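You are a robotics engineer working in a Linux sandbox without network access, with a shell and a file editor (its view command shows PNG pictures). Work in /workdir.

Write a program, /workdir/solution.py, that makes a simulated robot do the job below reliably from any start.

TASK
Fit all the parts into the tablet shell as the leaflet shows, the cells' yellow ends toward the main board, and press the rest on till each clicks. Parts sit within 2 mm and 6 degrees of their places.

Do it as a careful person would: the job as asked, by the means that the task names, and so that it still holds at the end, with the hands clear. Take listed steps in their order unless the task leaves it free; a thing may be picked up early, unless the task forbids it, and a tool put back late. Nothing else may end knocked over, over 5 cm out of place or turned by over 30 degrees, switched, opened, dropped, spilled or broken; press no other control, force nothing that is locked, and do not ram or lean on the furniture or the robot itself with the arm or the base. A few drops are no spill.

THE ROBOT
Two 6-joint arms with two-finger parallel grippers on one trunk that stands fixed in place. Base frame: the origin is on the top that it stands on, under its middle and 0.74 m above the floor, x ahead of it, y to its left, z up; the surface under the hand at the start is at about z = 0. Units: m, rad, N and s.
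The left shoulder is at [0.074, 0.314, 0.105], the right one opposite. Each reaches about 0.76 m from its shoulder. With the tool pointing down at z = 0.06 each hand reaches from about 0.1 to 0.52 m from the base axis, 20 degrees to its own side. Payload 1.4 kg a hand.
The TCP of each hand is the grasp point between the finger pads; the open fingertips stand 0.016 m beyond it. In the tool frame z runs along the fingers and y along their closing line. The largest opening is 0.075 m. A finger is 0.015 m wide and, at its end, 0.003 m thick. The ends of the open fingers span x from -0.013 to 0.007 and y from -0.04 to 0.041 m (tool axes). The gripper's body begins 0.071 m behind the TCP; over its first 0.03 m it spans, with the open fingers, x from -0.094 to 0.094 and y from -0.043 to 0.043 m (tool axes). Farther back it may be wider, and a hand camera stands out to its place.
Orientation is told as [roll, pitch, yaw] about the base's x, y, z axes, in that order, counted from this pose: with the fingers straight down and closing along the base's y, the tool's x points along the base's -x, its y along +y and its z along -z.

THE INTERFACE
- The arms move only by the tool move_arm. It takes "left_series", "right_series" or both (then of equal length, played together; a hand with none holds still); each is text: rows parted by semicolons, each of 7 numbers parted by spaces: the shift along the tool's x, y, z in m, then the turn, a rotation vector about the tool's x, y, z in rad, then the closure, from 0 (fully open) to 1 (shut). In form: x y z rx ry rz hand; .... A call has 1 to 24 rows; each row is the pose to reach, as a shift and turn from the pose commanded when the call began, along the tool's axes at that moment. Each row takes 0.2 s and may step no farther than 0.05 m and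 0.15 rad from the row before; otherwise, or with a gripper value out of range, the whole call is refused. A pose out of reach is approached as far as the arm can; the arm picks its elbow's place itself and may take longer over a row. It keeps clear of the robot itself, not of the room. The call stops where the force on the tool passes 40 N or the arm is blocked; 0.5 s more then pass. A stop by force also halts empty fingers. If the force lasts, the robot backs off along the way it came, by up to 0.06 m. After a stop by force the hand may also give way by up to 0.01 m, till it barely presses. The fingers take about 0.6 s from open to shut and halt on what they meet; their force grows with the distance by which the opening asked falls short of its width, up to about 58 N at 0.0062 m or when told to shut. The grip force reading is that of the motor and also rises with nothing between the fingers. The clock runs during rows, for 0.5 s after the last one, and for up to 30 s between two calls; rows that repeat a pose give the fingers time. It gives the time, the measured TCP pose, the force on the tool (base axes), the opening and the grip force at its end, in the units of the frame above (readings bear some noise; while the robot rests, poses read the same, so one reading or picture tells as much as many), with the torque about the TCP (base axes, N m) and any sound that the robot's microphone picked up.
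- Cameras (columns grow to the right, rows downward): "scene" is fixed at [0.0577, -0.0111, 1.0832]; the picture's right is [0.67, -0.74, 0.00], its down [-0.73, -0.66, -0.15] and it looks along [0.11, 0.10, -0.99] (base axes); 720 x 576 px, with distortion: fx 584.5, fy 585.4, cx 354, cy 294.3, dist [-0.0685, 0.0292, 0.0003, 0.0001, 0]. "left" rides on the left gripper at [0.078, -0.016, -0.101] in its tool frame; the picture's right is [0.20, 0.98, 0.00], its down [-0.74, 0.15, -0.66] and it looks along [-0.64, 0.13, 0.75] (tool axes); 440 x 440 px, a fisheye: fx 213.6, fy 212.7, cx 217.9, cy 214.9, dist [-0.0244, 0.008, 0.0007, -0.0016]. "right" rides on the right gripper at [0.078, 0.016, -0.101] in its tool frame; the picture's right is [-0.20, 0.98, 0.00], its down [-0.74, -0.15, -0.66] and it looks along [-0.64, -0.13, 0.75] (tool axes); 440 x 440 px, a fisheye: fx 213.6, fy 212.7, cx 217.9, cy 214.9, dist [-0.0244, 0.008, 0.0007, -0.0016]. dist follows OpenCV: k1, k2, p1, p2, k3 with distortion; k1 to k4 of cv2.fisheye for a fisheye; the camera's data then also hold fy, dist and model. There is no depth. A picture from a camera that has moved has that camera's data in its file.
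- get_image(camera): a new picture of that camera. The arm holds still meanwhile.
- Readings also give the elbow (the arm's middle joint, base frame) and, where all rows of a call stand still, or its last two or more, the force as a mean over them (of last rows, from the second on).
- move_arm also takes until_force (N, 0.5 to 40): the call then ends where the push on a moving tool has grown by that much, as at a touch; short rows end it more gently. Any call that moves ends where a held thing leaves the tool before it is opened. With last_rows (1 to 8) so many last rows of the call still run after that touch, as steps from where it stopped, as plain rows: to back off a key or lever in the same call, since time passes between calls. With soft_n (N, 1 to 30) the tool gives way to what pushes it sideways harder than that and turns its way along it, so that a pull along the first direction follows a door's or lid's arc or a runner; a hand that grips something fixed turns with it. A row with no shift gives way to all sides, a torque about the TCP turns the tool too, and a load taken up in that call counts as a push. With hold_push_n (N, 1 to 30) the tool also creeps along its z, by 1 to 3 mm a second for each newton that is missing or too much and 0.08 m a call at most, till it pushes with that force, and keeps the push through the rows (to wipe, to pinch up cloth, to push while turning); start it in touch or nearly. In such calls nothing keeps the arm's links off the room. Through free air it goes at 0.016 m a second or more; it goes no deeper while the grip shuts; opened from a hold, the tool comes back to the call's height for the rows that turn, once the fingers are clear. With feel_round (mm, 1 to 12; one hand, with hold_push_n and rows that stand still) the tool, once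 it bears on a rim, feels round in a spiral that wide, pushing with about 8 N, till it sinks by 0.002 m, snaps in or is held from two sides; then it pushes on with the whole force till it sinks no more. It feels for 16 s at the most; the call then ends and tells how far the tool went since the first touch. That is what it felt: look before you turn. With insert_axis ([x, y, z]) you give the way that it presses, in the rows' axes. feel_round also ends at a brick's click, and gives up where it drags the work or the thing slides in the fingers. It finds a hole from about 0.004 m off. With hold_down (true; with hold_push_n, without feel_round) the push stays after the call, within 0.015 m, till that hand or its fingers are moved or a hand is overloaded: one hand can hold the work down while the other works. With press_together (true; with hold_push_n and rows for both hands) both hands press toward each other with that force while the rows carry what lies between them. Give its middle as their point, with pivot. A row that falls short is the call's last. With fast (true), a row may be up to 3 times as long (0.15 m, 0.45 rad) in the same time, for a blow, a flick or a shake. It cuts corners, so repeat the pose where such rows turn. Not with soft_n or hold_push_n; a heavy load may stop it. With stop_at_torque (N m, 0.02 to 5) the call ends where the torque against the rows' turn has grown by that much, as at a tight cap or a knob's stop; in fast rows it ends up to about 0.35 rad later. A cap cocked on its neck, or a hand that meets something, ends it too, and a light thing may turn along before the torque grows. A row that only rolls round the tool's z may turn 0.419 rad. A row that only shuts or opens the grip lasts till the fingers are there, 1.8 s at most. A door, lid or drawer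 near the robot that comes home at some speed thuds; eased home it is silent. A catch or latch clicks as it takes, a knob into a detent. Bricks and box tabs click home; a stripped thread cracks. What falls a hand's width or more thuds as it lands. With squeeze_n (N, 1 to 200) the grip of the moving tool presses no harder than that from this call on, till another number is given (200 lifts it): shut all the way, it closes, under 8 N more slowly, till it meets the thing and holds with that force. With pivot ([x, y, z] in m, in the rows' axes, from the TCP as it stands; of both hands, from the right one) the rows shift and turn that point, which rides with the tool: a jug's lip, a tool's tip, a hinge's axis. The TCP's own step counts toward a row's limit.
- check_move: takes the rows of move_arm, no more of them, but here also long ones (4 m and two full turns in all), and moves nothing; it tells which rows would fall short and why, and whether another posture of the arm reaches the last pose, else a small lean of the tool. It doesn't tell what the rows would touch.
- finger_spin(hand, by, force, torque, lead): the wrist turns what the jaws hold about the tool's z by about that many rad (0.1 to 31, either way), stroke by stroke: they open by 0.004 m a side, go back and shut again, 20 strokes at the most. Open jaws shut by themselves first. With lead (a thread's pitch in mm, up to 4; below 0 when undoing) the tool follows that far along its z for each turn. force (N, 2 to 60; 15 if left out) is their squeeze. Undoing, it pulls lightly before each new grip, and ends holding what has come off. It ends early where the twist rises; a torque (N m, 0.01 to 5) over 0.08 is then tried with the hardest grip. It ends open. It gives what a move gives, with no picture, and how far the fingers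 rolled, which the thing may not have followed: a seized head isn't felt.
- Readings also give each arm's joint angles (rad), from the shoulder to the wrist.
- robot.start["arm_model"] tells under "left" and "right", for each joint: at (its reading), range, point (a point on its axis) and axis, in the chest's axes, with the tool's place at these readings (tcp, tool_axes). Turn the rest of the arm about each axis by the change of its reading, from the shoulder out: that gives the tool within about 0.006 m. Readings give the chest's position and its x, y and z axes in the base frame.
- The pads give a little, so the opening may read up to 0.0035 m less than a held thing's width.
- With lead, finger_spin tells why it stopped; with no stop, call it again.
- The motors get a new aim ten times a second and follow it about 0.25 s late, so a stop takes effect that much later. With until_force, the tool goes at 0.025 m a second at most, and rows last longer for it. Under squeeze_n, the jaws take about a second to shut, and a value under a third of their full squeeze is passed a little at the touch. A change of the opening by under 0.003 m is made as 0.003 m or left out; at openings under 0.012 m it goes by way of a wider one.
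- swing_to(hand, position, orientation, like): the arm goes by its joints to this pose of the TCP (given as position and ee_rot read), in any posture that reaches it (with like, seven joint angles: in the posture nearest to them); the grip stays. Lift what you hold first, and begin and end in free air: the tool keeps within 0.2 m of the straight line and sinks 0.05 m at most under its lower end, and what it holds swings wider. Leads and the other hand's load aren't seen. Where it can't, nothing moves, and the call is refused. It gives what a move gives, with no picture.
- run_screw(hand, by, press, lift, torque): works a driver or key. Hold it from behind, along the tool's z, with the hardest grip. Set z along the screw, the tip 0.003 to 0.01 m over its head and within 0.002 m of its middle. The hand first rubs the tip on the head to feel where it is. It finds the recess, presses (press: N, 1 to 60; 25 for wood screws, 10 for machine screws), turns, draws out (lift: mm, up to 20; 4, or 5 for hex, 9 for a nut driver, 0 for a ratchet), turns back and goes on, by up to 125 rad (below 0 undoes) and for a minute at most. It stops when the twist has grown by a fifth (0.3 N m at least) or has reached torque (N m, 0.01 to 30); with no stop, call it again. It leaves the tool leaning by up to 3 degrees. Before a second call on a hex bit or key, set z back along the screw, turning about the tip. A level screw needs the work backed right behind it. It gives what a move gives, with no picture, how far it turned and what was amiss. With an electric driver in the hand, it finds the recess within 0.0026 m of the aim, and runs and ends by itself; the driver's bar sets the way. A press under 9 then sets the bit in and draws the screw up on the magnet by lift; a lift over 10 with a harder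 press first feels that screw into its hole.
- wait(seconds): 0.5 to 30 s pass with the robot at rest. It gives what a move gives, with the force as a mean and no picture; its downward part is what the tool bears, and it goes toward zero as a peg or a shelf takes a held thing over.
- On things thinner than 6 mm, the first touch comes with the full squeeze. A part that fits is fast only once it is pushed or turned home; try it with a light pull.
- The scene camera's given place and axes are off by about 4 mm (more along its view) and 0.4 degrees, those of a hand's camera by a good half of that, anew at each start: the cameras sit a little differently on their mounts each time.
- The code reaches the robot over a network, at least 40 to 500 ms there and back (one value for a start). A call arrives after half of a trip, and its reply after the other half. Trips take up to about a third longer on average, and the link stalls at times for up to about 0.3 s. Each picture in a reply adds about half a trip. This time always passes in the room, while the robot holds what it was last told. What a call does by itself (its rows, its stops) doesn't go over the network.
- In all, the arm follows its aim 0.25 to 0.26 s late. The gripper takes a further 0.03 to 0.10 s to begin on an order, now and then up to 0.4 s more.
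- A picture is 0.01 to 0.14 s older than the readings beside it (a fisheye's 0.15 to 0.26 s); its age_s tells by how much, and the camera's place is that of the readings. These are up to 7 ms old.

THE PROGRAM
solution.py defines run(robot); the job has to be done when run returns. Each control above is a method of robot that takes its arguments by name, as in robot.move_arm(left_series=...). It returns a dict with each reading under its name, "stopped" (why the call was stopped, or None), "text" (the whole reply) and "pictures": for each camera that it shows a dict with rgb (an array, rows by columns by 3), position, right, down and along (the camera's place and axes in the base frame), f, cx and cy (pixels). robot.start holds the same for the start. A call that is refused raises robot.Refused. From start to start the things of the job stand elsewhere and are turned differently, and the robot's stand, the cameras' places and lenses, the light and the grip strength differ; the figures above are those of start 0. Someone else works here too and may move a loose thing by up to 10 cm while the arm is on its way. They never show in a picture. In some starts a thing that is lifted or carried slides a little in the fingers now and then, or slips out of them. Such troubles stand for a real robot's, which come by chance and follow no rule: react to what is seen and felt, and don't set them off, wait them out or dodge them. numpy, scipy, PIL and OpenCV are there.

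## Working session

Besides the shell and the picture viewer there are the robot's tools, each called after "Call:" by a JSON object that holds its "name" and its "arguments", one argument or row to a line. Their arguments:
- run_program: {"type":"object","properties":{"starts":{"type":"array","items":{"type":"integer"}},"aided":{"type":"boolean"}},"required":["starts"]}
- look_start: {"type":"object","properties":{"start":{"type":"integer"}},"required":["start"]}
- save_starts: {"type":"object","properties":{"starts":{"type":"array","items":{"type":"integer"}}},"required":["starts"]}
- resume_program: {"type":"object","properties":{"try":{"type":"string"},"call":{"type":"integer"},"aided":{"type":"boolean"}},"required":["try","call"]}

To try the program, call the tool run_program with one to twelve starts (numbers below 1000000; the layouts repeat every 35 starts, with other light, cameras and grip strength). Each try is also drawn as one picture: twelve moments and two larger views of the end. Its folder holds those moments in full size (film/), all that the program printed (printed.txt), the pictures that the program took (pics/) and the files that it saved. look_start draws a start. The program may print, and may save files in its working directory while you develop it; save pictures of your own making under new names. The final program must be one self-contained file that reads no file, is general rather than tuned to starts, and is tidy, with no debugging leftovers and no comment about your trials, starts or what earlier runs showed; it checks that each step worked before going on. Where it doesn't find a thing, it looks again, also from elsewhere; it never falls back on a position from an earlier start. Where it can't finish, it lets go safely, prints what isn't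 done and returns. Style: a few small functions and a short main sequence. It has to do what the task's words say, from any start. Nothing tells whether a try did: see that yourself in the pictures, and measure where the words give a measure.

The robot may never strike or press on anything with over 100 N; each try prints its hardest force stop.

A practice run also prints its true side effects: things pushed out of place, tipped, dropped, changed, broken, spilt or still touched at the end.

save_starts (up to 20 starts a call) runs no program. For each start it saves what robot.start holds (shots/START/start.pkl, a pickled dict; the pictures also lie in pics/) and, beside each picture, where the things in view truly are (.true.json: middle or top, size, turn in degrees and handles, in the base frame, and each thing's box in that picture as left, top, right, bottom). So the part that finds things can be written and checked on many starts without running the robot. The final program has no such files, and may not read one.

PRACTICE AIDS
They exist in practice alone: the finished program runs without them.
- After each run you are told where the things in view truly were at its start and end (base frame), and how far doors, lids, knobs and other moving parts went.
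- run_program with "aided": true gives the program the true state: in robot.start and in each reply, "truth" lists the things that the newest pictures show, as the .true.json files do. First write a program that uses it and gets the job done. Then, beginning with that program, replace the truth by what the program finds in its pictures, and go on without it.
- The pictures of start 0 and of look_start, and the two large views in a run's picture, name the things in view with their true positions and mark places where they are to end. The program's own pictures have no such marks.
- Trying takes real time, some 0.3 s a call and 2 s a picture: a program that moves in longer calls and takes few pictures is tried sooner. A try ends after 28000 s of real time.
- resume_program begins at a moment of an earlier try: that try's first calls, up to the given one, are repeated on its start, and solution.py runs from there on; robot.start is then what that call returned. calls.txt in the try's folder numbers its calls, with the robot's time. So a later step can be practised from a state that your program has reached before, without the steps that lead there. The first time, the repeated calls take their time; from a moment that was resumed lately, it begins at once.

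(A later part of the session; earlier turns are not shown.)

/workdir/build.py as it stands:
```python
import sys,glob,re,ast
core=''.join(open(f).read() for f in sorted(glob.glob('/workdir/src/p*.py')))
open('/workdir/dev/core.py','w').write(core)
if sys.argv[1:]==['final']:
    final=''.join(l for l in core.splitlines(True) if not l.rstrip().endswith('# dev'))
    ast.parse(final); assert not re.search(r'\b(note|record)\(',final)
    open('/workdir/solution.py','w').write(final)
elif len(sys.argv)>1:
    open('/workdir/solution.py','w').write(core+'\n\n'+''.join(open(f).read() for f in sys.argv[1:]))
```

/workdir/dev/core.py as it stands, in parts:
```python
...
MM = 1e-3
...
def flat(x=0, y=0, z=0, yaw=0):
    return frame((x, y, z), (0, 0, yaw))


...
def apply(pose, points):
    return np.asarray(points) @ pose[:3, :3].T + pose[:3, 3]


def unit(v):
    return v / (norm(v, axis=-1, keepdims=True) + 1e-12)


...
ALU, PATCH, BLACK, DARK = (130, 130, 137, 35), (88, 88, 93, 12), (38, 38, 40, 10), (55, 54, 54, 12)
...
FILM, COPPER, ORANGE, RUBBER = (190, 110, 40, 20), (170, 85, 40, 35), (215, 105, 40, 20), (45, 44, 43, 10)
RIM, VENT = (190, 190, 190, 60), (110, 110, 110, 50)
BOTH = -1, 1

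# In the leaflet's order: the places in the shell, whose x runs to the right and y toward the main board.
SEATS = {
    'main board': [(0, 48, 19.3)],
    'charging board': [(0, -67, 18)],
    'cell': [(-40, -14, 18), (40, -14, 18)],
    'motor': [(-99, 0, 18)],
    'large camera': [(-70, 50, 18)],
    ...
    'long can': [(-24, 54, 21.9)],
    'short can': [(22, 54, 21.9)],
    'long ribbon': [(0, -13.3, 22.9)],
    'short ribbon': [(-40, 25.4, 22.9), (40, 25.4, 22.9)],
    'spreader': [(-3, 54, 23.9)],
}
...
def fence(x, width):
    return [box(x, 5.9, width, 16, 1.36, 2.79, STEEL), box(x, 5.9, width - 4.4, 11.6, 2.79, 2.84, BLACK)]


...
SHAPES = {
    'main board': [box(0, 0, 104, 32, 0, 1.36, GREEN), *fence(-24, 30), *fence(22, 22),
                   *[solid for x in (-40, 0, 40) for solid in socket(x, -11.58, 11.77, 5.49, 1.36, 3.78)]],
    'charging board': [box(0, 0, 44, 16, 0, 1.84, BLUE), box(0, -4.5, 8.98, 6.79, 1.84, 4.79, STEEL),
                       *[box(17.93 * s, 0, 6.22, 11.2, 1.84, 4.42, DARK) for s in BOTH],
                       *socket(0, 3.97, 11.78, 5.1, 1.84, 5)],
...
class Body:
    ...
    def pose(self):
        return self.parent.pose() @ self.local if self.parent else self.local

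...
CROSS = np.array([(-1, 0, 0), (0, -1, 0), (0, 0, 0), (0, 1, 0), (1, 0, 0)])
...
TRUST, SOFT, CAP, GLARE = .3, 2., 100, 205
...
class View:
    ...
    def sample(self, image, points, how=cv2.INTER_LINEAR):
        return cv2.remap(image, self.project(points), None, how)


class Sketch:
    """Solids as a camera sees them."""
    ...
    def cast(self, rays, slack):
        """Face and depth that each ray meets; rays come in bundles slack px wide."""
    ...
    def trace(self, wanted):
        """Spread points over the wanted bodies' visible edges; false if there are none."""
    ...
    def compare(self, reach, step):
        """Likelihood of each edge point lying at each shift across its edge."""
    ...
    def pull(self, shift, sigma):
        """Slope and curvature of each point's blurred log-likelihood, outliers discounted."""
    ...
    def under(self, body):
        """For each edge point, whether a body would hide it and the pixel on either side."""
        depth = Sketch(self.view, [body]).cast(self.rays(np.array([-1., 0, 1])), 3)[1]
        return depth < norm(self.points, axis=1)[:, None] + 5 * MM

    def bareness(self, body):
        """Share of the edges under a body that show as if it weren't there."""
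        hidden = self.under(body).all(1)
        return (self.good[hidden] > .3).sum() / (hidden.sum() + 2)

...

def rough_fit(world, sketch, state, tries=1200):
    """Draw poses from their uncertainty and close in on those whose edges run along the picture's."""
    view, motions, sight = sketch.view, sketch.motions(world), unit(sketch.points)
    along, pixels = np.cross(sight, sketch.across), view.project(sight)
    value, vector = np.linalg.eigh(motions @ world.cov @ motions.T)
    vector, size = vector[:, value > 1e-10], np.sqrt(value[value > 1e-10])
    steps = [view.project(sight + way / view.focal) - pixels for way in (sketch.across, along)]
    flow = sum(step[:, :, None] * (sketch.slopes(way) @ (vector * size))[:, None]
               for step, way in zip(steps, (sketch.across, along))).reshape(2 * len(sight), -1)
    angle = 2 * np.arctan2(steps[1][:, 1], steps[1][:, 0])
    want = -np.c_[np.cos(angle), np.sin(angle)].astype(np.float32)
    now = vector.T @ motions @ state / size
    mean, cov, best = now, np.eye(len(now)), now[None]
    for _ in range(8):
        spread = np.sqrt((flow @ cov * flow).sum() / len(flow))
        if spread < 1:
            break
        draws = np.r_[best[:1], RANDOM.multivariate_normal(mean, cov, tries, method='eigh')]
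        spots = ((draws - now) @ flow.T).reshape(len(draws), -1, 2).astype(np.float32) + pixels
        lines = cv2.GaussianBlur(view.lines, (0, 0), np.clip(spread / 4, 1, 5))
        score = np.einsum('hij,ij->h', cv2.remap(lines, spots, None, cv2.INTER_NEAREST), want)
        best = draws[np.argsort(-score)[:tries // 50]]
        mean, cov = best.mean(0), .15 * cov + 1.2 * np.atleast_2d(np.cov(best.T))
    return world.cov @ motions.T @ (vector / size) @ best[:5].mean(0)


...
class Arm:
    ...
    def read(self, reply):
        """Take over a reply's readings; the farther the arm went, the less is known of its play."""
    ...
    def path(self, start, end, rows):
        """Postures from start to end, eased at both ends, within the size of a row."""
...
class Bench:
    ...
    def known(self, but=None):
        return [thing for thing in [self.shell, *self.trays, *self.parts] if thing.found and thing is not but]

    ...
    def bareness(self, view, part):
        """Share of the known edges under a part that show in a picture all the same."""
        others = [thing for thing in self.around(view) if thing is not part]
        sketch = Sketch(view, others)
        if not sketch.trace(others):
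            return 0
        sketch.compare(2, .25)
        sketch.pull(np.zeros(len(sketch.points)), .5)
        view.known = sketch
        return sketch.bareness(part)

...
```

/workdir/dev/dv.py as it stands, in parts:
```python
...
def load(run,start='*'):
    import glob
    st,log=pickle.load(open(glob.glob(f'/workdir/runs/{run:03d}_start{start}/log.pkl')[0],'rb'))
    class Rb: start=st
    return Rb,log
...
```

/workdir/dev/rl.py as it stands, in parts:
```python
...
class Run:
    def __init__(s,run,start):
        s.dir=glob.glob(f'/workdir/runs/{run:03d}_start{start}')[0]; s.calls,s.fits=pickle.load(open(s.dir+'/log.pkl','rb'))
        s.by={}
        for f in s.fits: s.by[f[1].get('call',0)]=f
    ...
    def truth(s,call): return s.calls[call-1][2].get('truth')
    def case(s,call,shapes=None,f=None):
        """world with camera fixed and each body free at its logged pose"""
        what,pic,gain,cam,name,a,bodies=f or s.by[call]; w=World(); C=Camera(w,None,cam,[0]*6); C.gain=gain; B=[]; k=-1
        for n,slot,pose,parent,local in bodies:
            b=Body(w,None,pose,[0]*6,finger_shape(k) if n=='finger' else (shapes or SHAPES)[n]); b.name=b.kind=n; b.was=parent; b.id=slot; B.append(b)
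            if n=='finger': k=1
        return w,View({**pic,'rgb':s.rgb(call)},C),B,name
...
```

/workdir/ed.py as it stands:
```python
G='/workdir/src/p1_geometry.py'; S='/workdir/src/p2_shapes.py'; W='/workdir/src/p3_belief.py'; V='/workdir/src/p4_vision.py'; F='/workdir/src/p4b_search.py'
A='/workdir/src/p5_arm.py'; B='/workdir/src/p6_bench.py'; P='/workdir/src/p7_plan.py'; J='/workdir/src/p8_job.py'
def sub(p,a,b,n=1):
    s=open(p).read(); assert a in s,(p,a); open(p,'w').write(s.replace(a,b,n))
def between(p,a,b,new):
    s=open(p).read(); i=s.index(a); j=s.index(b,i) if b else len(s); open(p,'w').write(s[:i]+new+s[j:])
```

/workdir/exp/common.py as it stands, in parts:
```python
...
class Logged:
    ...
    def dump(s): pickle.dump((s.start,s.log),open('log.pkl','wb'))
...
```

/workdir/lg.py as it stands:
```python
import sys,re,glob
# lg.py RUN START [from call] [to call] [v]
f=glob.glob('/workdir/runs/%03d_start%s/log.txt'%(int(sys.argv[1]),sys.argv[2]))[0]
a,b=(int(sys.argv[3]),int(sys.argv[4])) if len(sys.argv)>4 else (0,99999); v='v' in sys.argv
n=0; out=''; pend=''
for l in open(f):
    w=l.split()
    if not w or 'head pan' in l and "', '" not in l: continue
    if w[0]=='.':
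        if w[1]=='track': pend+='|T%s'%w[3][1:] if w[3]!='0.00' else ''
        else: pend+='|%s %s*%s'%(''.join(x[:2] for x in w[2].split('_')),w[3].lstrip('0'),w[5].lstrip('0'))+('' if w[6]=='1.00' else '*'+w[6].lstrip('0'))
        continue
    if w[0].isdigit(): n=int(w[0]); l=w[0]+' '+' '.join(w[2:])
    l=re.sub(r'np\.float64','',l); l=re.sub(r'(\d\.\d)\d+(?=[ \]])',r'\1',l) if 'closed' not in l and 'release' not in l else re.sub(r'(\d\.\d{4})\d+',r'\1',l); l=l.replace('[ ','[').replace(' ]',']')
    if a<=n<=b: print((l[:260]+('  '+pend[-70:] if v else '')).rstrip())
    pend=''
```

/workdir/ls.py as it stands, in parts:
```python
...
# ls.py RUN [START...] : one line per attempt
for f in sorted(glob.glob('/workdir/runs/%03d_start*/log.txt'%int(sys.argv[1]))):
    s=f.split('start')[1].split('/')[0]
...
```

```bash
cd /workdir/dev && cat > t128.py <<'EOF'
"""edge bareness and ground colours at seats: part present (first look after a drop that ended in DONE) / absent (not yet placed)"""
import sys,re,os
from rl import *
def ground_like(sk,body):
    view=sk.view; corners,ticks=body.corners,np.linspace(.05,.95,20)
    grid=corners.min(0)+np.ptp(corners,axis=0)*[(x,y,.8) for x in ticks for y in ticks]
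    rays=unit(apply(inv(view.camera.pose())@body.pose(),grid))[:,None]+CROSS/view.focal
    face=sk.cast(rays,3)[0]; inside=view.sample(view.free,rays,cv2.INTER_NEAREST).all(1)
    fing=[k for k,b in enumerate(sk.bodies) if b.name=='finger']
    shown=inside&~np.isin(sk.body_of[face],fing).any(1)
    if shown.sum()<200: return None
    seen,face=view.sample(view.ycc,rays)[shown,2],face[shown]
    paint,blend=sk.paints[face].mean(1),sk.paints[face].std(1)
    light=np.clip(seen[:,:1]/paint[:,:1],.4,1.5)
    hue=norm(seen[:,1:]-light*paint[:,1:3],axis=1)-norm(blend[:,1:3],axis=1)
    alike=hue<10+.4*light[:,0]*norm(paint[:,1:3],axis=1)
    alike&=abs(seen[:,0]-paint[:,0])<10+1.8*paint[:,3]+.3*paint[:,0]+blend[:,0]
    alike|=seen[:,0]>GLARE
    count=np.bincount(face[:,2])
    worst=min((np.bincount(face[:,2],alike)/np.maximum(count,1))[count>=16],default=1)
    big=face[:,2]==count.argmax()
    return alike.mean(),worst,np.median(seen[big,0])
out=[]
for d in sorted(glob.glob('/workdir/runs/0[45]*_start*')):
    run,start=map(int,re.findall(r'(\d+)_start(\d+)',d)[0])
    if run in (40,41,42,43,47,50,51) or not os.path.exists(d+'/log.pkl') or not os.path.exists(d+'/pics'): continue
    if run%2!=int(sys.argv[1]): continue
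    R=Run(run,start); L=[l.split() for l in open(d+'/log.txt') if not l.lstrip().startswith('.')]
    name=None; drops=[]
    for l in L:
        if len(l)>2 and l[2]=='PART': name=' '.join(l[3:-1])
        if len(l)>3 and l[2]=='drop' and l[3]!='False': drops.append((int(l[0]),name))
    for call,name in drops:
        fs=[f for f in R.fits if call<f[1].get('call',0)<=call+4 and f[0]=='match']
        if not fs: continue
        f=fs[0]; c=f[1]['call']
        try: w,v,B,name=R.case(c,f=f)
        except Exception as e: continue
        b=min([b for b in B if b.name==name],key=lambda b:norm(b.pose()[:2,3]*1e3-f[5][-2:]))
        sh=[x for x in B if x.name=='shell']
        if not sh or abs(apply(inv(sh[0].pose()),b.pose()[:3,3]))[1]>.08: continue
        todo=[('P',name,b,[x for x in B if x is not b])]
        order=list(SEATS); 
        for n in order[order.index(name)+1:]:
            if n=='spreader' and name not in('short can','long ribbon','short ribbon'): continue
            if 'can' in n and name=='main board' and 0: continue
            for s in SEATS[n][:2]:
                g=Body(w,None,sh[0].pose()@flat(*np.array(s)*MM),[0]*6,SHAPES[n]); g.name=n
                if norm(g.pose()[:2,3]-b.pose()[:2,3])<.07 and (order.index(n)-order.index(name)<4) and not('ribbon' in n and order.index(name)<3): todo.append(('A',n,g,B))
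        sks={}
        for kind,n,g,others in todo:
            g.corners=np.concatenate([s.corners for s in g.solids])
            if kind not in sks:
                sk=Sketch(v,others); sk.trace(others); sk.compare(2,.25); sk.pull(np.zeros(len(sk.points)),.5); sks[kind]=sk
            sk=sks[kind]; gl=ground_like(sk,g)
            if gl: out.append((run,start,c,kind,n,float(sk.bareness(g)),*map(float,gl),float(f[5][0]*f[5][2]) if kind=='P' else -1))
pickle.dump(out,open(f'/tmp/bare{sys.argv[1]}.pkl','wb'))
EOF
(OMP_NUM_THREADS=1 python3 t128.py 0 & OMP_NUM_THREADS=1 python3 t128.py 1; wait) 2>&1 | tail -5
cat > t129.py <<'EOF'
import pickle,numpy as np
o=pickle.load(open('/tmp/bare0.pkl','rb'))+pickle.load(open('/tmp/bare1.pkl','rb'))
np.set_printoptions(precision=2,suppress=True,linewidth=200)
for n in dict.fromkeys(x[4] for x in o):
    for k in 'PA':
        a=np.array([x[5:] for x in o if x[4]==n and x[3]==k])
        if len(a): print('%-14s %s %3d'%(n,k,len(a)),'edge',np.percentile(a[:,0],[0,5,50,95,100]),'alike',np.percentile(a[:,1],[0,5,50,95,100]),'worst',np.percentile(a[:,2],[0,5,50,95,100]),'Y',np.percentile(a[:,3],[0,50,100]).round(),'own',np.percentile(a[:,4],[0,5,50]) if k=='P' else '')
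EOF
python3 t129.py
```

```text
main board     P  38 edge [0.19 0.22 0.33 0.41 0.43] alike [0.17 0.19 0.27 0.57 0.62] worst [0.   0.   0.06 0.42 0.51] Y [ 29.  50. 129.] own [0.39 0.41 0.81]
charging board P  38 edge [0.33 0.4  0.48 0.59 0.62] alike [0.45 0.45 0.5  0.59 0.6 ] worst [0.37 0.39 0.44 0.52 0.54] Y [37. 52. 68.] own [0.5  0.56 0.69]
cell           P  75 edge [0.14 0.25 0.42 0.61 0.69] alike [0.29 0.41 0.75 0.83 0.85] worst [0.   0.   0.28 0.8  0.81] Y [30. 46. 67.] own [0.52 0.65 0.8 ]
cell           A  51 edge [0.81 0.85 0.93 0.96 0.96] alike [1. 1. 1. 1. 1.] worst [1. 1. 1. 1. 1.] Y [ 45.  93. 122.] own 
motor          P  36 edge [0.08 0.12 0.27 0.56 0.67] alike [0.06 0.07 0.12 0.18 0.18] worst [0.02 0.03 0.06 0.1  0.12] Y [ 67.  85. 119.] own [0.82 0.86 0.95]
motor          A  37 edge [0.57 0.62 0.78 0.83 0.85] alike [0.96 0.96 1.   1.   1.  ] worst [0.68 0.77 1.   1.   1.  ] Y [ 52.  90. 114.] own 
speaker        P 152 edge [0.22 0.29 0.48 0.65 0.74] alike [0.79 0.83 0.99 1.   1.  ] worst [0.67 0.79 0.99 1.   1.  ] Y [ 51.  79. 116.] own [0.64 0.74 0.83]
speaker        A 110 edge [0.7  0.8  0.95 0.96 0.96] alike [1. 1. 1. 1. 1.] worst [1. 1. 1. 1. 1.] Y [ 57.  88. 112.] own 
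large camera   P  38 edge [0.14 0.22 0.4  0.5  0.54] alike [0.62 0.69 0.8  0.85 0.91] worst [0.46 0.56 0.7  0.82 0.9 ] Y [31. 43. 56.] own [0.27 0.39 0.68]
large camera   A  15 edge [0.75 0.79 0.87 0.93 0.94] alike [1. 1. 1. 1. 1.] worst [1. 1. 1. 1. 1.] Y [49. 82. 88.] own 
long can       P  38 edge [0.23 0.29 0.51 0.66 0.71] alike [0.4  0.42 0.56 0.99 1.  ] worst [0.   0.04 0.31 0.98 1.  ] Y [ 51.  88. 231.] own [0.21 0.26 0.49]
long can       A  38 edge [0.84 0.84 0.92 0.94 0.94] alike [1. 1. 1. 1. 1.] worst [1. 1. 1. 1. 1.] Y [ 7. 15. 23.] own 
small camera   P  38 edge [0.21 0.21 0.38 0.61 0.75] alike [0.78 0.78 0.86 0.96 0.97] worst [0.57 0.65 0.75 0.88 0.94] Y [33. 47. 69.] own [0.33 0.38 0.53]
short can      P  38 edge [0.27 0.33 0.57 0.71 0.79] alike [0.44 0.45 0.62 1.   1.  ] worst [0.1  0.14 0.32 0.99 1.  ] Y [ 52.  82. 152.] own [0.09 0.19 0.48]
short can      A  76 edge [0.55 0.78 0.92 0.94 0.95] alike [0.94 0.99 1.   1.   1.  ] worst [0.91 0.99 1.   1.   1.  ] Y [ 9. 23. 44.] own 
short ribbon   P  74 edge [0.04 0.12 0.23 0.38 0.43] alike [0.16 0.18 0.24 0.28 0.36] worst [0.   0.   0.   0.08 0.12] Y [ 66.  84. 115.] own [0.47 0.61 0.75]
short ribbon   A 175 edge [0.29 0.5  0.88 0.92 0.93] alike [0.9  0.92 1.   1.   1.  ] worst [0. 0. 1. 1. 1.] Y [ 58. 139. 227.] own 
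spreader       P  37 edge [0.01 0.02 0.16 0.21 0.27] alike [0.   0.   0.   0.15 0.25] worst [0. 0. 0. 0. 0.] Y [ 44.  69. 157.] own [0.57 0.78 0.93]
spreader       A 116 edge [0.14 0.3  0.58 0.78 0.84] alike [0.75 0.9  0.98 0.99 1.  ] worst [0.15 0.66 0.92 0.98 1.  ] Y [ 27.  80. 253.] own 
long ribbon    P  37 edge [0.03 0.07 0.22 0.37 0.44] alike [0.03 0.04 0.05 0.1  0.1 ] worst [0.   0.   0.   0.   0.05] Y [ 71.  84. 123.] own [0.67 0.72 0.83]
long ribbon    A   2 edge [0.83 0.84 0.87 0.9  0.9 ] alike [0.99 0.99 0.99 1.   1.  ] worst [0.69 0.7  0.84 0.98 1.  ] Y [172. 173. 173.] own 
```

```bash
cd /workdir/dev && python3 - <<'EOF'
import pickle,numpy as np
o=pickle.load(open('/tmp/bare0.pkl','rb'))+pickle.load(open('/tmp/bare1.pkl','rb'))
print([(x[1],x[4][:1],round(x[5],2),round(x[8]),round(x[9],2)) for x in sorted(o,key=lambda x:-x[5]) if 'can' in x[4] and x[3]=='P' and x[5]>.6])
print([(x[1],x[4][:1],round(x[5],2),round(x[8])) for x in sorted(o,key=lambda x:-x[8]) if 'can' in x[4] and x[3]=='A'][:12])
print([(x[1],x[4][:1],round(x[5],2),round(x[8])) for x in sorted(o,key=lambda x:x[5]) if 'can' in x[4] and x[3]=='A'][:8])
EOF
cat > t130.py <<'EOF'
"""brightness of the chips inside the fences in views of the main board"""
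import sys,re,os
from rl import *
out=[]
for d in sorted(glob.glob('/workdir/runs/0[45]*_start*')):
    run,start=map(int,re.findall(r'(\d+)_start(\d+)',d)[0])
    if run in (40,41,42,43,47) or not os.path.exists(d+'/log.pkl') or not os.path.exists(d+'/pics'): continue
    if run%2!=int(sys.argv[1]): continue
    R=Run(run,start); seen=set()
    for f in R.fits:
        c=f[1].get('call',0)
        if f[0]!='match' or f[4]!='main board' or f[5][0]<.6 or c in seen or not c or len(seen)>12: continue
        seen.add(c); w,v,B,name=R.case(c,f=f); b=[b for b in B if b.name==name][0]
        sk=Sketch(v,B); ys=[]
        for x in (-24,22):
            g=np.array([(x+i,5.9+j,2.84) for i in np.linspace(-6,6,5) for j in np.linspace(-3,3,3)])*MM
            rays=unit(apply(inv(v.camera.pose())@b.pose(),g))[:,None]+CROSS/v.focal
            ok=(sk.body_of[sk.cast(rays,3)[0]]==B.index(b)).all(1)&v.sample(v.free,rays,cv2.INTER_NEAREST).all(1)
            if ok.sum()>7: out.append((start,c,v.picture['model'][:3],round(float(np.median(v.sample(v.ycc,rays)[ok,2,0])))))
y=np.array([x[3] for x in out]); print(len(y),np.percentile(y,[0,50,90,95,99,100])); print(sorted(out,key=lambda x:-x[3])[:14])
EOF
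(OMP_NUM_THREADS=1 python3 t130.py 0 & OMP_NUM_THREADS=1 python3 t130.py 1; wait) 2>&1 | tail -5
```

```text
[(330, 's', 0.79, 80, 0.6), (323, 's', 0.73, 91, 0.48), (363, 'l', 0.71, 79, 0.57), (368, 's', 0.71, 85, 0.45), (332, 's', 0.7, 86, 0.57), (337, 's', 0.69, 123, 0.69), (362, 's', 0.69, 136, 0.81), (366, 'l', 0.69, 83, 0.67), (333, 's', 0.68, 93, 0.64), (329, 's', 0.67, 82, 0.57), (331, 's', 0.67, 79, 0.55), (330, 'l', 0.66, 88, 0.55), (347, 's', 0.66, 86, 0.4), (336, 's', 0.65, 66, 0.48), (331, 'l', 0.65, 80, 0.45), (328, 's', 0.64, 82, 0.55), (365, 'l', 0.63, 79, 0.52), (332, 'l', 0.63, 89, 0.62), (367, 'l', 0.63, 85, 0.45), (364, 's', 0.62, 91, 0.48), (345, 's', 0.62, 94, 0.74), (341, 's', 0.61, 91, 0.67), (363, 's', 0.61, 87, 0.56), (365, 's', 0.61, 88, 0.5)]
[(341, 's', 0.93, 44), (364, 's', 0.81, 39), (324, 's', 0.93, 37), (336, 's', 0.93, 35), (322, 's', 0.93, 34), (368, 's', 0.93, 32), (348, 's', 0.93, 32), (324, 's', 0.92, 31), (335, 's', 0.92, 31), (334, 's', 0.92, 30), (331, 's', 0.92, 29), (336, 's', 0.92, 29)]
[(339, 's', 0.55, 14), (338, 's', 0.65, 12), (349, 's', 0.67, 9), (373, 's', 0.7, 15), (345, 's', 0.8, 14), (364, 's', 0.81, 39), (339, 'l', 0.84, 12), (349, 'l', 0.84, 7)]
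387 [ 5.   19.   28.   34.   55.28 94.  ]
[(348, 31, 'fis', 94), (348, 31, 'fis', 91), (325, 15, 'fis', 64), (349, 7, 'rad', 57), (349, 7, 'rad', 55), (351, 51, 'fis', 42), (351, 53, 'fis', 41), (351, 55, 'fis', 41), (359, 24, 'fis', 40), (351, 58, 'fis', 39), (351, 49, 'fis', 38), (352, 34, 'fis', 38), (331, 35, 'fis', 37), (352, 38, 'fis', 37)]
630 [  3.    17.    27.    35.    60.81 138.  ]
[(325, 78, 'fis', 138), (325, 78, 'fis', 129), (368, 7, 'rad', 116), (368, 7, 'rad', 113), (343, 164, 'fis', 103), (343, 164, 'fis', 98), (341, 7, 'rad', 64), (324, 35, 'fis', 53), (324, 32, 'fis', 51), (324, 28, 'fis', 49), (336, 68, 'fis', 49), (341, 7, 'rad', 49), (338, 21, 'fis', 46), (324, 30, 'fis', 45)]
```

```bash
cd /workdir && cat > /tmp/e2.py <<'EOF'
from ed import *
s=open(V).read()
a=s.index('    def bareness(self, body):'); b=s.index('def rough_fit')
s=s[:a]+'''    def probe(self, body):
        """At points all over a body's place: the faces there, which are in the picture, which have their colour, and how much of their hue."""
        view, ticks = self.view, np.linspace(.05, .95, 20)
        grid = body.corners.min(0) + np.ptp(body.corners, axis=0) * [(x, y, .8) for x in ticks for y in ticks]
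        rays = unit(apply(inv(view.camera.pose()) @ body.pose(), grid))[:, None] + CROSS / view.focal
        face, seen = self.cast(rays, 3)[0], view.sample(view.ycc, rays)[:, 2]
        paint, blend = self.paints[face].mean(1), self.paints[face].std(1)
        tint = np.clip(seen[:, :1] / paint[:, :1], .4, 1.5) * paint[:, 1:3]
        alike = norm(seen[:, 1:] - tint, axis=1) - norm(blend[:, 1:3], axis=1) < 10 + .4 * norm(tint, axis=1)
        alike &= abs(seen[:, 0] - paint[:, 0]) < 10 + 1.8 * paint[:, 3] + .3 * paint[:, 0] + blend[:, 0]
        hues = (np.array([seen[:, 1:], tint]) * paint[:, 1:3]).sum(2)
        return face, view.sample(view.free, rays, cv2.INTER_NEAREST).all(1), alike | (seen[:, 0] > GLARE), hues

    def likeness(self, body):
        """How much of the body's visible surface, and of its worst large patch, has its colours; and how much is visible."""
        face, inside, alike, hues = self.probe(body)
        own = self.body_of[face] == self.bodies.index(body)
        shown = own.all(1) & inside
        if shown.sum() < 20:
            return 0, 0
        count, (seen, expected) = np.bincount(face[shown, 2]), hues[:, shown].mean(1) + 25
        worst = min((np.bincount(face[shown, 2], alike[shown]) / np.maximum(count, 1))[count >= 16], default=1)
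        return alike[shown].mean() * min(1, .2 + 2 * worst) * np.clip(2 * seen / expected, 0, 1), own[:, 2].mean() * inside.mean()

    def plainness(self, body):
        """1 if the faces under a body, which this sketch lacks, show their own colours; 0 if many don't."""
        face, inside, alike, _ = self.probe(body)
        return np.clip(1.4 - 2.5 * (face.all(1) & inside & ~alike).mean(), 0, 1)

    def bareness(self, body):
        """How far the edges and faces under a body show as if it weren't there."""
        hidden = self.under(body).all(1)
        return (self.good[hidden] > .3).sum() / (hidden.sum() + 2) * self.plainness(body)

    def novelty(self, body, known):
        """How little of a body's match another sketch, which lacks it, explains as well."""
        shared = known.length @ (known.under(body).any(1) & (known.good > .3)) / (self.length @ (self.good > .3) + 1)
        return max(0, 1 - shared * known.plainness(body)) * np.clip((.95 - known.bareness(body)) / .3, 0, 1)


'''+s[b:]
open(V,'w').write(s)
sub(S,"RIM, VENT = (190, 190, 190, 60), (110, 110, 110, 50)","RIM, VENT, CHIP = (190, 190, 190, 60), (110, 110, 110, 50), (28, 28, 29, 10)")
sub(S,"11.6, 2.79, 2.84, BLACK)]","11.6, 2.79, 2.84, CHIP)]")
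sub(B,'''"""Share of the known edges under a part that show in a picture all the same."""''','''"""How far the known things under a part show in a picture all the same."""''')
sub('dev/rl.py',"b.was=parent;","b.was=parent; b.corners=np.concatenate([s.corners for s in b.solids]);")
EOF
PYTHONPATH=. python3 /tmp/e2.py && python3 build.py exp/main.py && cd dev && cat > t131.py <<'EOF'
"""novelty weights of logged candidates in seeks, old (logged) against new"""
import sys,re,os
from rl import *
out=[]
for a in sys.argv[2:]:
    run,start=map(int,a.split('/')); R=Run(run,start); cache={}
    for f in R.fits:
        if f[0]!='match' or f[4] in('shell','left tray','right tray'): continue
        share,points,like,weight,x,y=f[5]; c=f[1].get('call',0)
        if share*like<.5 or weight>.6 or not c or f[1]['model']!='fisheye': continue
        w,v,B,name=R.case(c,f=f); b=min([b for b in B if b.name==name],key=lambda b:norm(b.pose()[:2,3]*1e3-(x,y)))
        if b.was is not None: continue
        others=[o for o in B if o is not b]
        kn=Sketch(v,others)
        if not kn.trace(others): continue
        kn.compare(2,.25); kn.pull(np.zeros(len(kn.points)),.5)
        sk=Sketch(v,B)
        if not sk.trace([b]): continue
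        sk.compare(2,.25); sk.pull(np.zeros(len(sk.points)),.5)
        l,vis=sk.likeness(b); base=min(1,.25+vis)**2*min(1,points/20)
        new=base*sk.novelty(b,kn); p=kn.plainness(b)
        kn.plainness=lambda b:1; old=base*sk.novelty(b,kn)
        tr=[t for k in range(max(1,c-1),c+1) for t in (R.truth(k) or [])]
        key={'cell':'battery cell','speaker':'speaker box','motor':'vibration motor','long can':'long shield can','short can':'short shield can','spreader':'copper heat spreader'}.get(name,name)
        d=min([norm(np.array(t['middle'][:2])*1e3-(x,y)) for t in tr if t['name']==key and 'middle' in t],default=999)
        out.append((start,c,name,round(share*like,2),round(float(like),2),round(float(l),2),round(float(old),2),round(float(new),2),round(float(p),2),round(d)))
pickle.dump(out,open(f'/tmp/nov{sys.argv[1]}.pkl','wb'))
EOF
python3 - <<'EOF'
import pickle,sys
sys.path.insert(0,'.')
c=pickle.load(open('/workdir/runs/052_start368/log.pkl','rb'))[0]
print([t for t in c[540][2]['truth']][:2])
EOF
```

```text
[{'name': 'battery cell', 'centre': [0.301, -0.27, 0.02], 'size': [0.055, 0.066, 0.005], 'yaw': -90.0, 'tilt': 0, 'foot_top_z': [0.018, 0.022]}, {'name': 'battery cell', 'centre': [0.301, -0.35, 0.02], 'size': [0.055, 0.066, 0.005], 'yaw': -90.0, 'tilt': 0, 'foot_top_z': [0.018, 0.022]}]
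```

```bash
cd /workdir/dev && sed -i "s/t\['middle'\]/t['centre']/; s/ and 'middle' in t//" t131.py && (OMP_NUM_THREADS=1 timeout 550 python3 t131.py 0 052/368 052/363 052/367 051/359 046/333 & OMP_NUM_THREADS=1 timeout 550 python3 t131.py 1 044/323 052/364 051/357 048/343 050/354; wait) 2>&1 | tail -5; python3 - <<'EOF'
import pickle,numpy as np
o=pickle.load(open('/tmp/nov0.pkl','rb'))+pickle.load(open('/tmp/nov1.pkl','rb'))
print(len(o),'likeness change',np.percentile([x[5]-x[4] for x in o],[0,5,50,95,100]))
t=[x for x in o if x[-1]<6]; f=[x for x in o if x[-1]>=6]
print('true',len(t)); 
for x in t[:25]: print('  ',x)
print('false',len(f),'old>.35',sum(x[3]*x[6]>.35 for x in f),'new>.35',sum(x[3]*x[7]>.35 for x in f),'new>.5',sum(x[3]*x[7]>.5 for x in f))
for x in sorted(f,key=lambda x:-x[3]*(x[7]-x[6]))[:14]: print('  ',x)
EOF
```

```text
619 likeness change [-1.    0.    0.    0.01  0.1 ]
true 207
   (368, 22, 'main board', np.float64(0.87), 0.98, 0.98, 1.0, 1.0, 1.0, 2)
   (368, 24, 'main board', np.float64(0.8), 0.97, 0.97, 0.99, 0.99, 1.0, 2)
   (368, 42, 'main board', np.float64(0.71), 0.91, 0.91, 0.93, 0.99, 0.19, 2)
   (368, 44, 'main board', np.float64(0.65), 0.91, 0.9, 0.89, 0.96, 0.31, 2)
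   (368, 101, 'charging board', np.float64(0.64), 0.97, 0.97, 0.65, 0.91, 0.25, 2)
   (368, 105, 'charging board', np.float64(0.67), 0.96, 0.96, 0.63, 0.92, 0.22, 2)
   (368, 129, 'cell', np.float64(0.64), 0.91, 0.91, 1.0, 1.0, 1.0, 2)
   (368, 131, 'cell', np.float64(0.73), 0.92, 0.92, 1.0, 1.0, 1.0, 2)
   (368, 133, 'cell', np.float64(0.7), 0.92, 0.92, 1.0, 1.0, 1.0, 2)
   (368, 162, 'cell', np.float64(0.64), 0.9, 0.9, 1.0, 1.0, 1.0, 2)
   (368, 164, 'cell', np.float64(0.55), 0.91, 0.91, 1.0, 1.0, 1.0, 2)
   (368, 166, 'cell', np.float64(0.56), 0.89, 0.89, 1.0, 1.0, 1.0, 2)
   (368, 168, 'cell', np.float64(0.58), 0.89, 0.89, 1.0, 1.0, 1.0, 2)
   (368, 170, 'cell', np.float64(0.53), 0.89, 0.89, 1.0, 1.0, 1.0, 2)
   (368, 172, 'cell', np.float64(0.56), 0.9, 0.9, 1.0, 1.0, 1.0, 2)
   (368, 257, 'large camera', np.float64(0.53), 0.87, 0.88, 0.35, 0.35, 1.0, 4)
   (368, 532, 'short can', np.float64(0.58), 1.0, 1.0, 0.0, 0.75, 0.18, 4)
   (368, 535, 'short can', np.float64(0.82), 1.0, 1.0, 0.0, 0.98, 0.02, 5)
   (368, 541, 'short can', np.float64(0.97), 1.0, 1.0, 0.16, 0.94, 0.07, 5)
   (368, 544, 'short can', np.float64(0.64), 1.0, 1.0, 0.0, 0.71, 0.21, 5)
   (368, 593, 'short can', np.float64(0.77), 1.0, 1.0, 0.0, 0.87, 0.12, 5)
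   (368, 599, 'short can', np.float64(0.5), 1.0, 1.0, 0.27, 0.9, 0.14, 5)
   (368, 635, 'short can', np.float64(0.68), 1.0, 1.0, 0.11, 0.11, 1.0, 5)
   (368, 638, 'short can', np.float64(0.59), 1.0, 1.0, 0.21, 0.97, 0.04, 5)
   (363, 16, 'main board', np.float64(0.86), 0.97, 0.97, 0.96, 0.96, 0.97, 2)
false 412 old>.35 112 new>.35 138 new>.5 113
   (333, 454, 'long can', np.float64(0.69), 1.0, 1.0, 0.0, 0.99, 0.01, 6)
   (367, 510, 'short can', np.float64(0.69), 1.0, 1.0, 0.03, 0.95, 0.06, 9)
   (333, 454, 'long can', np.float64(0.64), 1.0, 1.0, 0.0, 0.98, 0.01, 6)
   (357, 1034, 'long can', np.float64(0.55), 1.0, 1.0, 0.0, 0.97, 0.02, 6)
   (367, 506, 'short can', np.float64(0.57), 1.0, 1.0, 0.0, 0.88, 0.09, 9)
   (357, 1072, 'short can', np.float64(0.56), 1.0, 1.0, 0.0, 0.82, 0.13, 6)
   (357, 1493, 'short ribbon', np.float64(0.62), 1.0, 1.0, 0.31, 1.0, 0.0, 7)
   (357, 1496, 'short ribbon', np.float64(0.8), 1.0, 1.0, 0.39, 0.91, 0.15, 7)
   (367, 603, 'short ribbon', np.float64(0.64), 1.0, 1.0, 0.44, 1.0, 0.0, 10)
   (357, 1502, 'short ribbon', np.float64(0.67), 1.0, 1.0, 0.52, 1.0, 0.0, 7)
   (357, 1651, 'short ribbon', np.float64(0.57), 0.97, 0.97, 0.44, 1.0, 0.0, 6)
   (354, 1134, 'short can', np.float64(0.83), 1.0, 1.0, 0.0, 0.38, 0.25, 36)
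   (354, 1134, 'short can', np.float64(0.75), 1.0, 1.0, 0.0, 0.41, 0.21, 33)
   (357, 1431, 'short ribbon', np.float64(0.71), 1.0, 1.0, 0.54, 0.97, 0.06, 6)
```

```bash
cd /workdir/dev && python3 - <<'EOF'
import pickle,numpy as np
o=pickle.load(open('/tmp/nov0.pkl','rb'))+pickle.load(open('/tmp/nov1.pkl','rb'))
f=[x for x in o if x[-1]>=15]
print('false',len(f),'old>.35',sum(x[3]*x[6]>.35 for x in f),'new>.35',sum(x[3]*x[7]>.35 for x in f),'old>.5',sum(x[3]*x[6]>.5 for x in f),'new>.5',sum(x[3]*x[7]>.5 for x in f))
for x in sorted(f,key=lambda x:-x[3]*(x[7]-x[6]))[:10]: print('  ',x)
print([x for x in o if x[5]-x[4]<-.2][:8])
EOF
cd ..; python3 lg.py 052 368 580 862 | grep -E "found|bare|PART|closed" | cut -c1-130 | head -24
```

```text
false 293 old>.35 25 new>.35 31 old>.5 9 new>.5 12
   (354, 1134, 'short can', np.float64(0.83), 1.0, 1.0, 0.0, 0.38, 0.25, 36)
   (354, 1134, 'short can', np.float64(0.75), 1.0, 1.0, 0.0, 0.41, 0.21, 33)
   (357, 1342, 'short ribbon', np.float64(0.55), 0.94, 0.97, 0.29, 0.8, 0.0, 118)
   (357, 1428, 'short ribbon', np.float64(0.63), 0.9, 0.95, 0.51, 0.8, 0.0, 119)
   (364, 674, 'spreader', np.float64(0.61), 1.0, 1.0, 0.71, 1.0, 0.0, 999)
   (357, 1342, 'short ribbon', np.float64(0.78), 0.97, 0.97, 0.53, 0.7, 0.0, 156)
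   (357, 1342, 'short ribbon', np.float64(0.6), 0.89, 0.92, 0.49, 0.7, 0.0, 157)
   (357, 1288, 'short ribbon', np.float64(0.54), 0.91, 0.93, 0.57, 0.8, 0.0, 158)
   (357, 1428, 'short ribbon', np.float64(0.53), 1.0, 0.96, 0.58, 0.8, 0.0, 150)
   (357, 1538, 'short ribbon', np.float64(0.52), 0.98, 0.95, 0.59, 0.7, 0.0, 152)
[(368, 574, 'short can', np.float64(0.67), 1.0, 0.0, 0.0, 0.0, 1.0, 75), (368, 577, 'short can', np.float64(0.57), 1.0, 0.0, 0.0, 0.0, 1.0, 159), (359, 764, 'large camera', np.float64(0.75), 1.0, 0.0, 0.03, 0.03, 1.0, 52), (323, 249, 'small camera', np.float64(0.67), 1.0, 0.0, 0.02, 0.02, 1.0, 51), (357, 1636, 'short ribbon', np.float64(0.5), 1.0, 0.0, 0.0, 0.0, 1.0, 155), (354, 1181, 'short can', np.float64(0.64), 1.0, 0.0, 0.0, 0.0, 1.0, 112), (354, 1217, 'short can', np.float64(0.63), 1.0, 0.0, 0.0, 0.0, 1.0, 111)]
580 found short can score 0.5 [270.9 -211.3 23.7] -179.9412703378399
580 PART short can 1
584 bare 0.6111111111111112
638 found short can score 0.3 [318.7 -281.7 24.9] -88.56104932459367
638 PART short can 2
652 closed 0.0 [3.18 2.31 0.89 18.47 -8.09 -3.61] plan z -1.1 [0.1 -0.3 2.3]
656 PART short can 3
668 closed 0.0 [1.65 0.76 -1.75 20.97 -3.33 1.42] plan z 0.3 [0.8 0.2 6.2]
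672 PART short can 4
684 closed 0.023 [-1.1 -0.52 -1.42 8.89 18.4 -6.61] plan z 0.2 [1.4 -1.3 14.5]
688 PART short can 5
700 closed 0.0242 [-1.53 1.01 -1.08 12.81 21.01 6.6] plan z 1.2 [2.8 -0.7 17.7]
704 PART short can 6
719 PART short can 7
727 PART short can 8
746 closed 0.0 [1.39 -5.13 -1.66 -3.84 -1.13 -8.58] plan z -1.0 [-3.3 2.3 20.5]
750 PART short can 9
765 closed 0.0 [-3.72 -10.12 2.75 -25.21 58.48 -18.55] plan z -0.4 [-6.5 -8.2 19.2]
769 PART short can 10
784 closed 0.0 [4.15 -10.32 -0.17 -10.57 -21.98 -0.06] plan z 3.1 [-7. 4.2 17.9]
788 PART short can 11
807 closed 0.0 [-0.81 -12.68 -4.49 -30.67 32.4 -2.93] plan z 7.0 [-8.4 -7.1 25.3]
811 PART short can 12
824 closed 0.0 [1.6 -11.08 -1.83 -22.38 -9.71 -11.55] plan z 5.2 [-6.9 2.8 18.7]
```

```bash
cd /workdir/dev && cat t115.py | head -30; timeout 500 python3 t115.py 2>&1 | tail -70 | cut -c1-150
```

```text
import glob,re,collections
T=collections.defaultdict(lambda:[0,[]])
for f in sorted(glob.glob('/workdir/runs/0[2-9]*/log.txt')):
    run=int(f.split('/')[3][:3])
    if run<28 or run in(35,36,37,40,41,42,43): continue
    name=None; key=f.split('/')[3].replace('_start','/')[1:]; since=None; prev=None
    for l in open(f):
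        m=re.search(r'(?:PART|SECURE) (.*?)(?: \d+)?$',l.strip())
        if m: prev=name; name=m[1]; since=None
        if re.search(r'\bclasp \[',l): T[name][0]+=1; since=int(l.split()[0])
        if 'left the tool' in l and since: T[name][1].append('%s:%d+%d'%(key,since,int(l.split()[0])-since))
for k in sorted(T): print(k,T[k][0],' '.join(T[k][1]))
cell 255 28/282:102+2 29/285:156+2 38/312:143+2 45/331:220+2 46/334:210+3 46/338:135+4 49/348:149+2 49/348:169+3 49/348:187+1 49/351:124+2 49/351:181+
charging board 99 51/357:473+1 51/357:489+1
large camera 89 29/285:249+1
long can 84 
long ribbon 96 32/294:612+1 39/320:591+2 50/355:909+1 51/357:1102+1
main board 140 28/281:48+1 29/288:43+3 30/294:35+3 48/343:43+3 51/358:158+3 51/359:28+1 51/359:421+4 52/368:28+3
motor 88 46/334:264+4 48/339:193+2
short can 85 
short ribbon 161 
small camera 96 49/347:254+1 51/356:746+2
speaker 360 
spreader 87 28/284:840+1 34/312:718+1 34/312:748+1 34/312:771+1 46/338:1013+1
```

```bash
cd /workdir && python3 build.py exp/main.py
cd dev && timeout 300 python3 t26.py "[3]" 2>&1 | tail -3 | cut -c1-200
```

```text
3 5s mabo:L3h6/0.1 chbo:L2s ce:L4 ce:R2 mo:L2 laca:L2 smca:L5/0.1 sp:L2 sp:L2 sp:L2 sp:L2 loca:R6/0.3 shca:L4/0.2 lori:R2/0.1 shri:R2/0.1 shri:R8/0.3 sp:R4/0.2
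```

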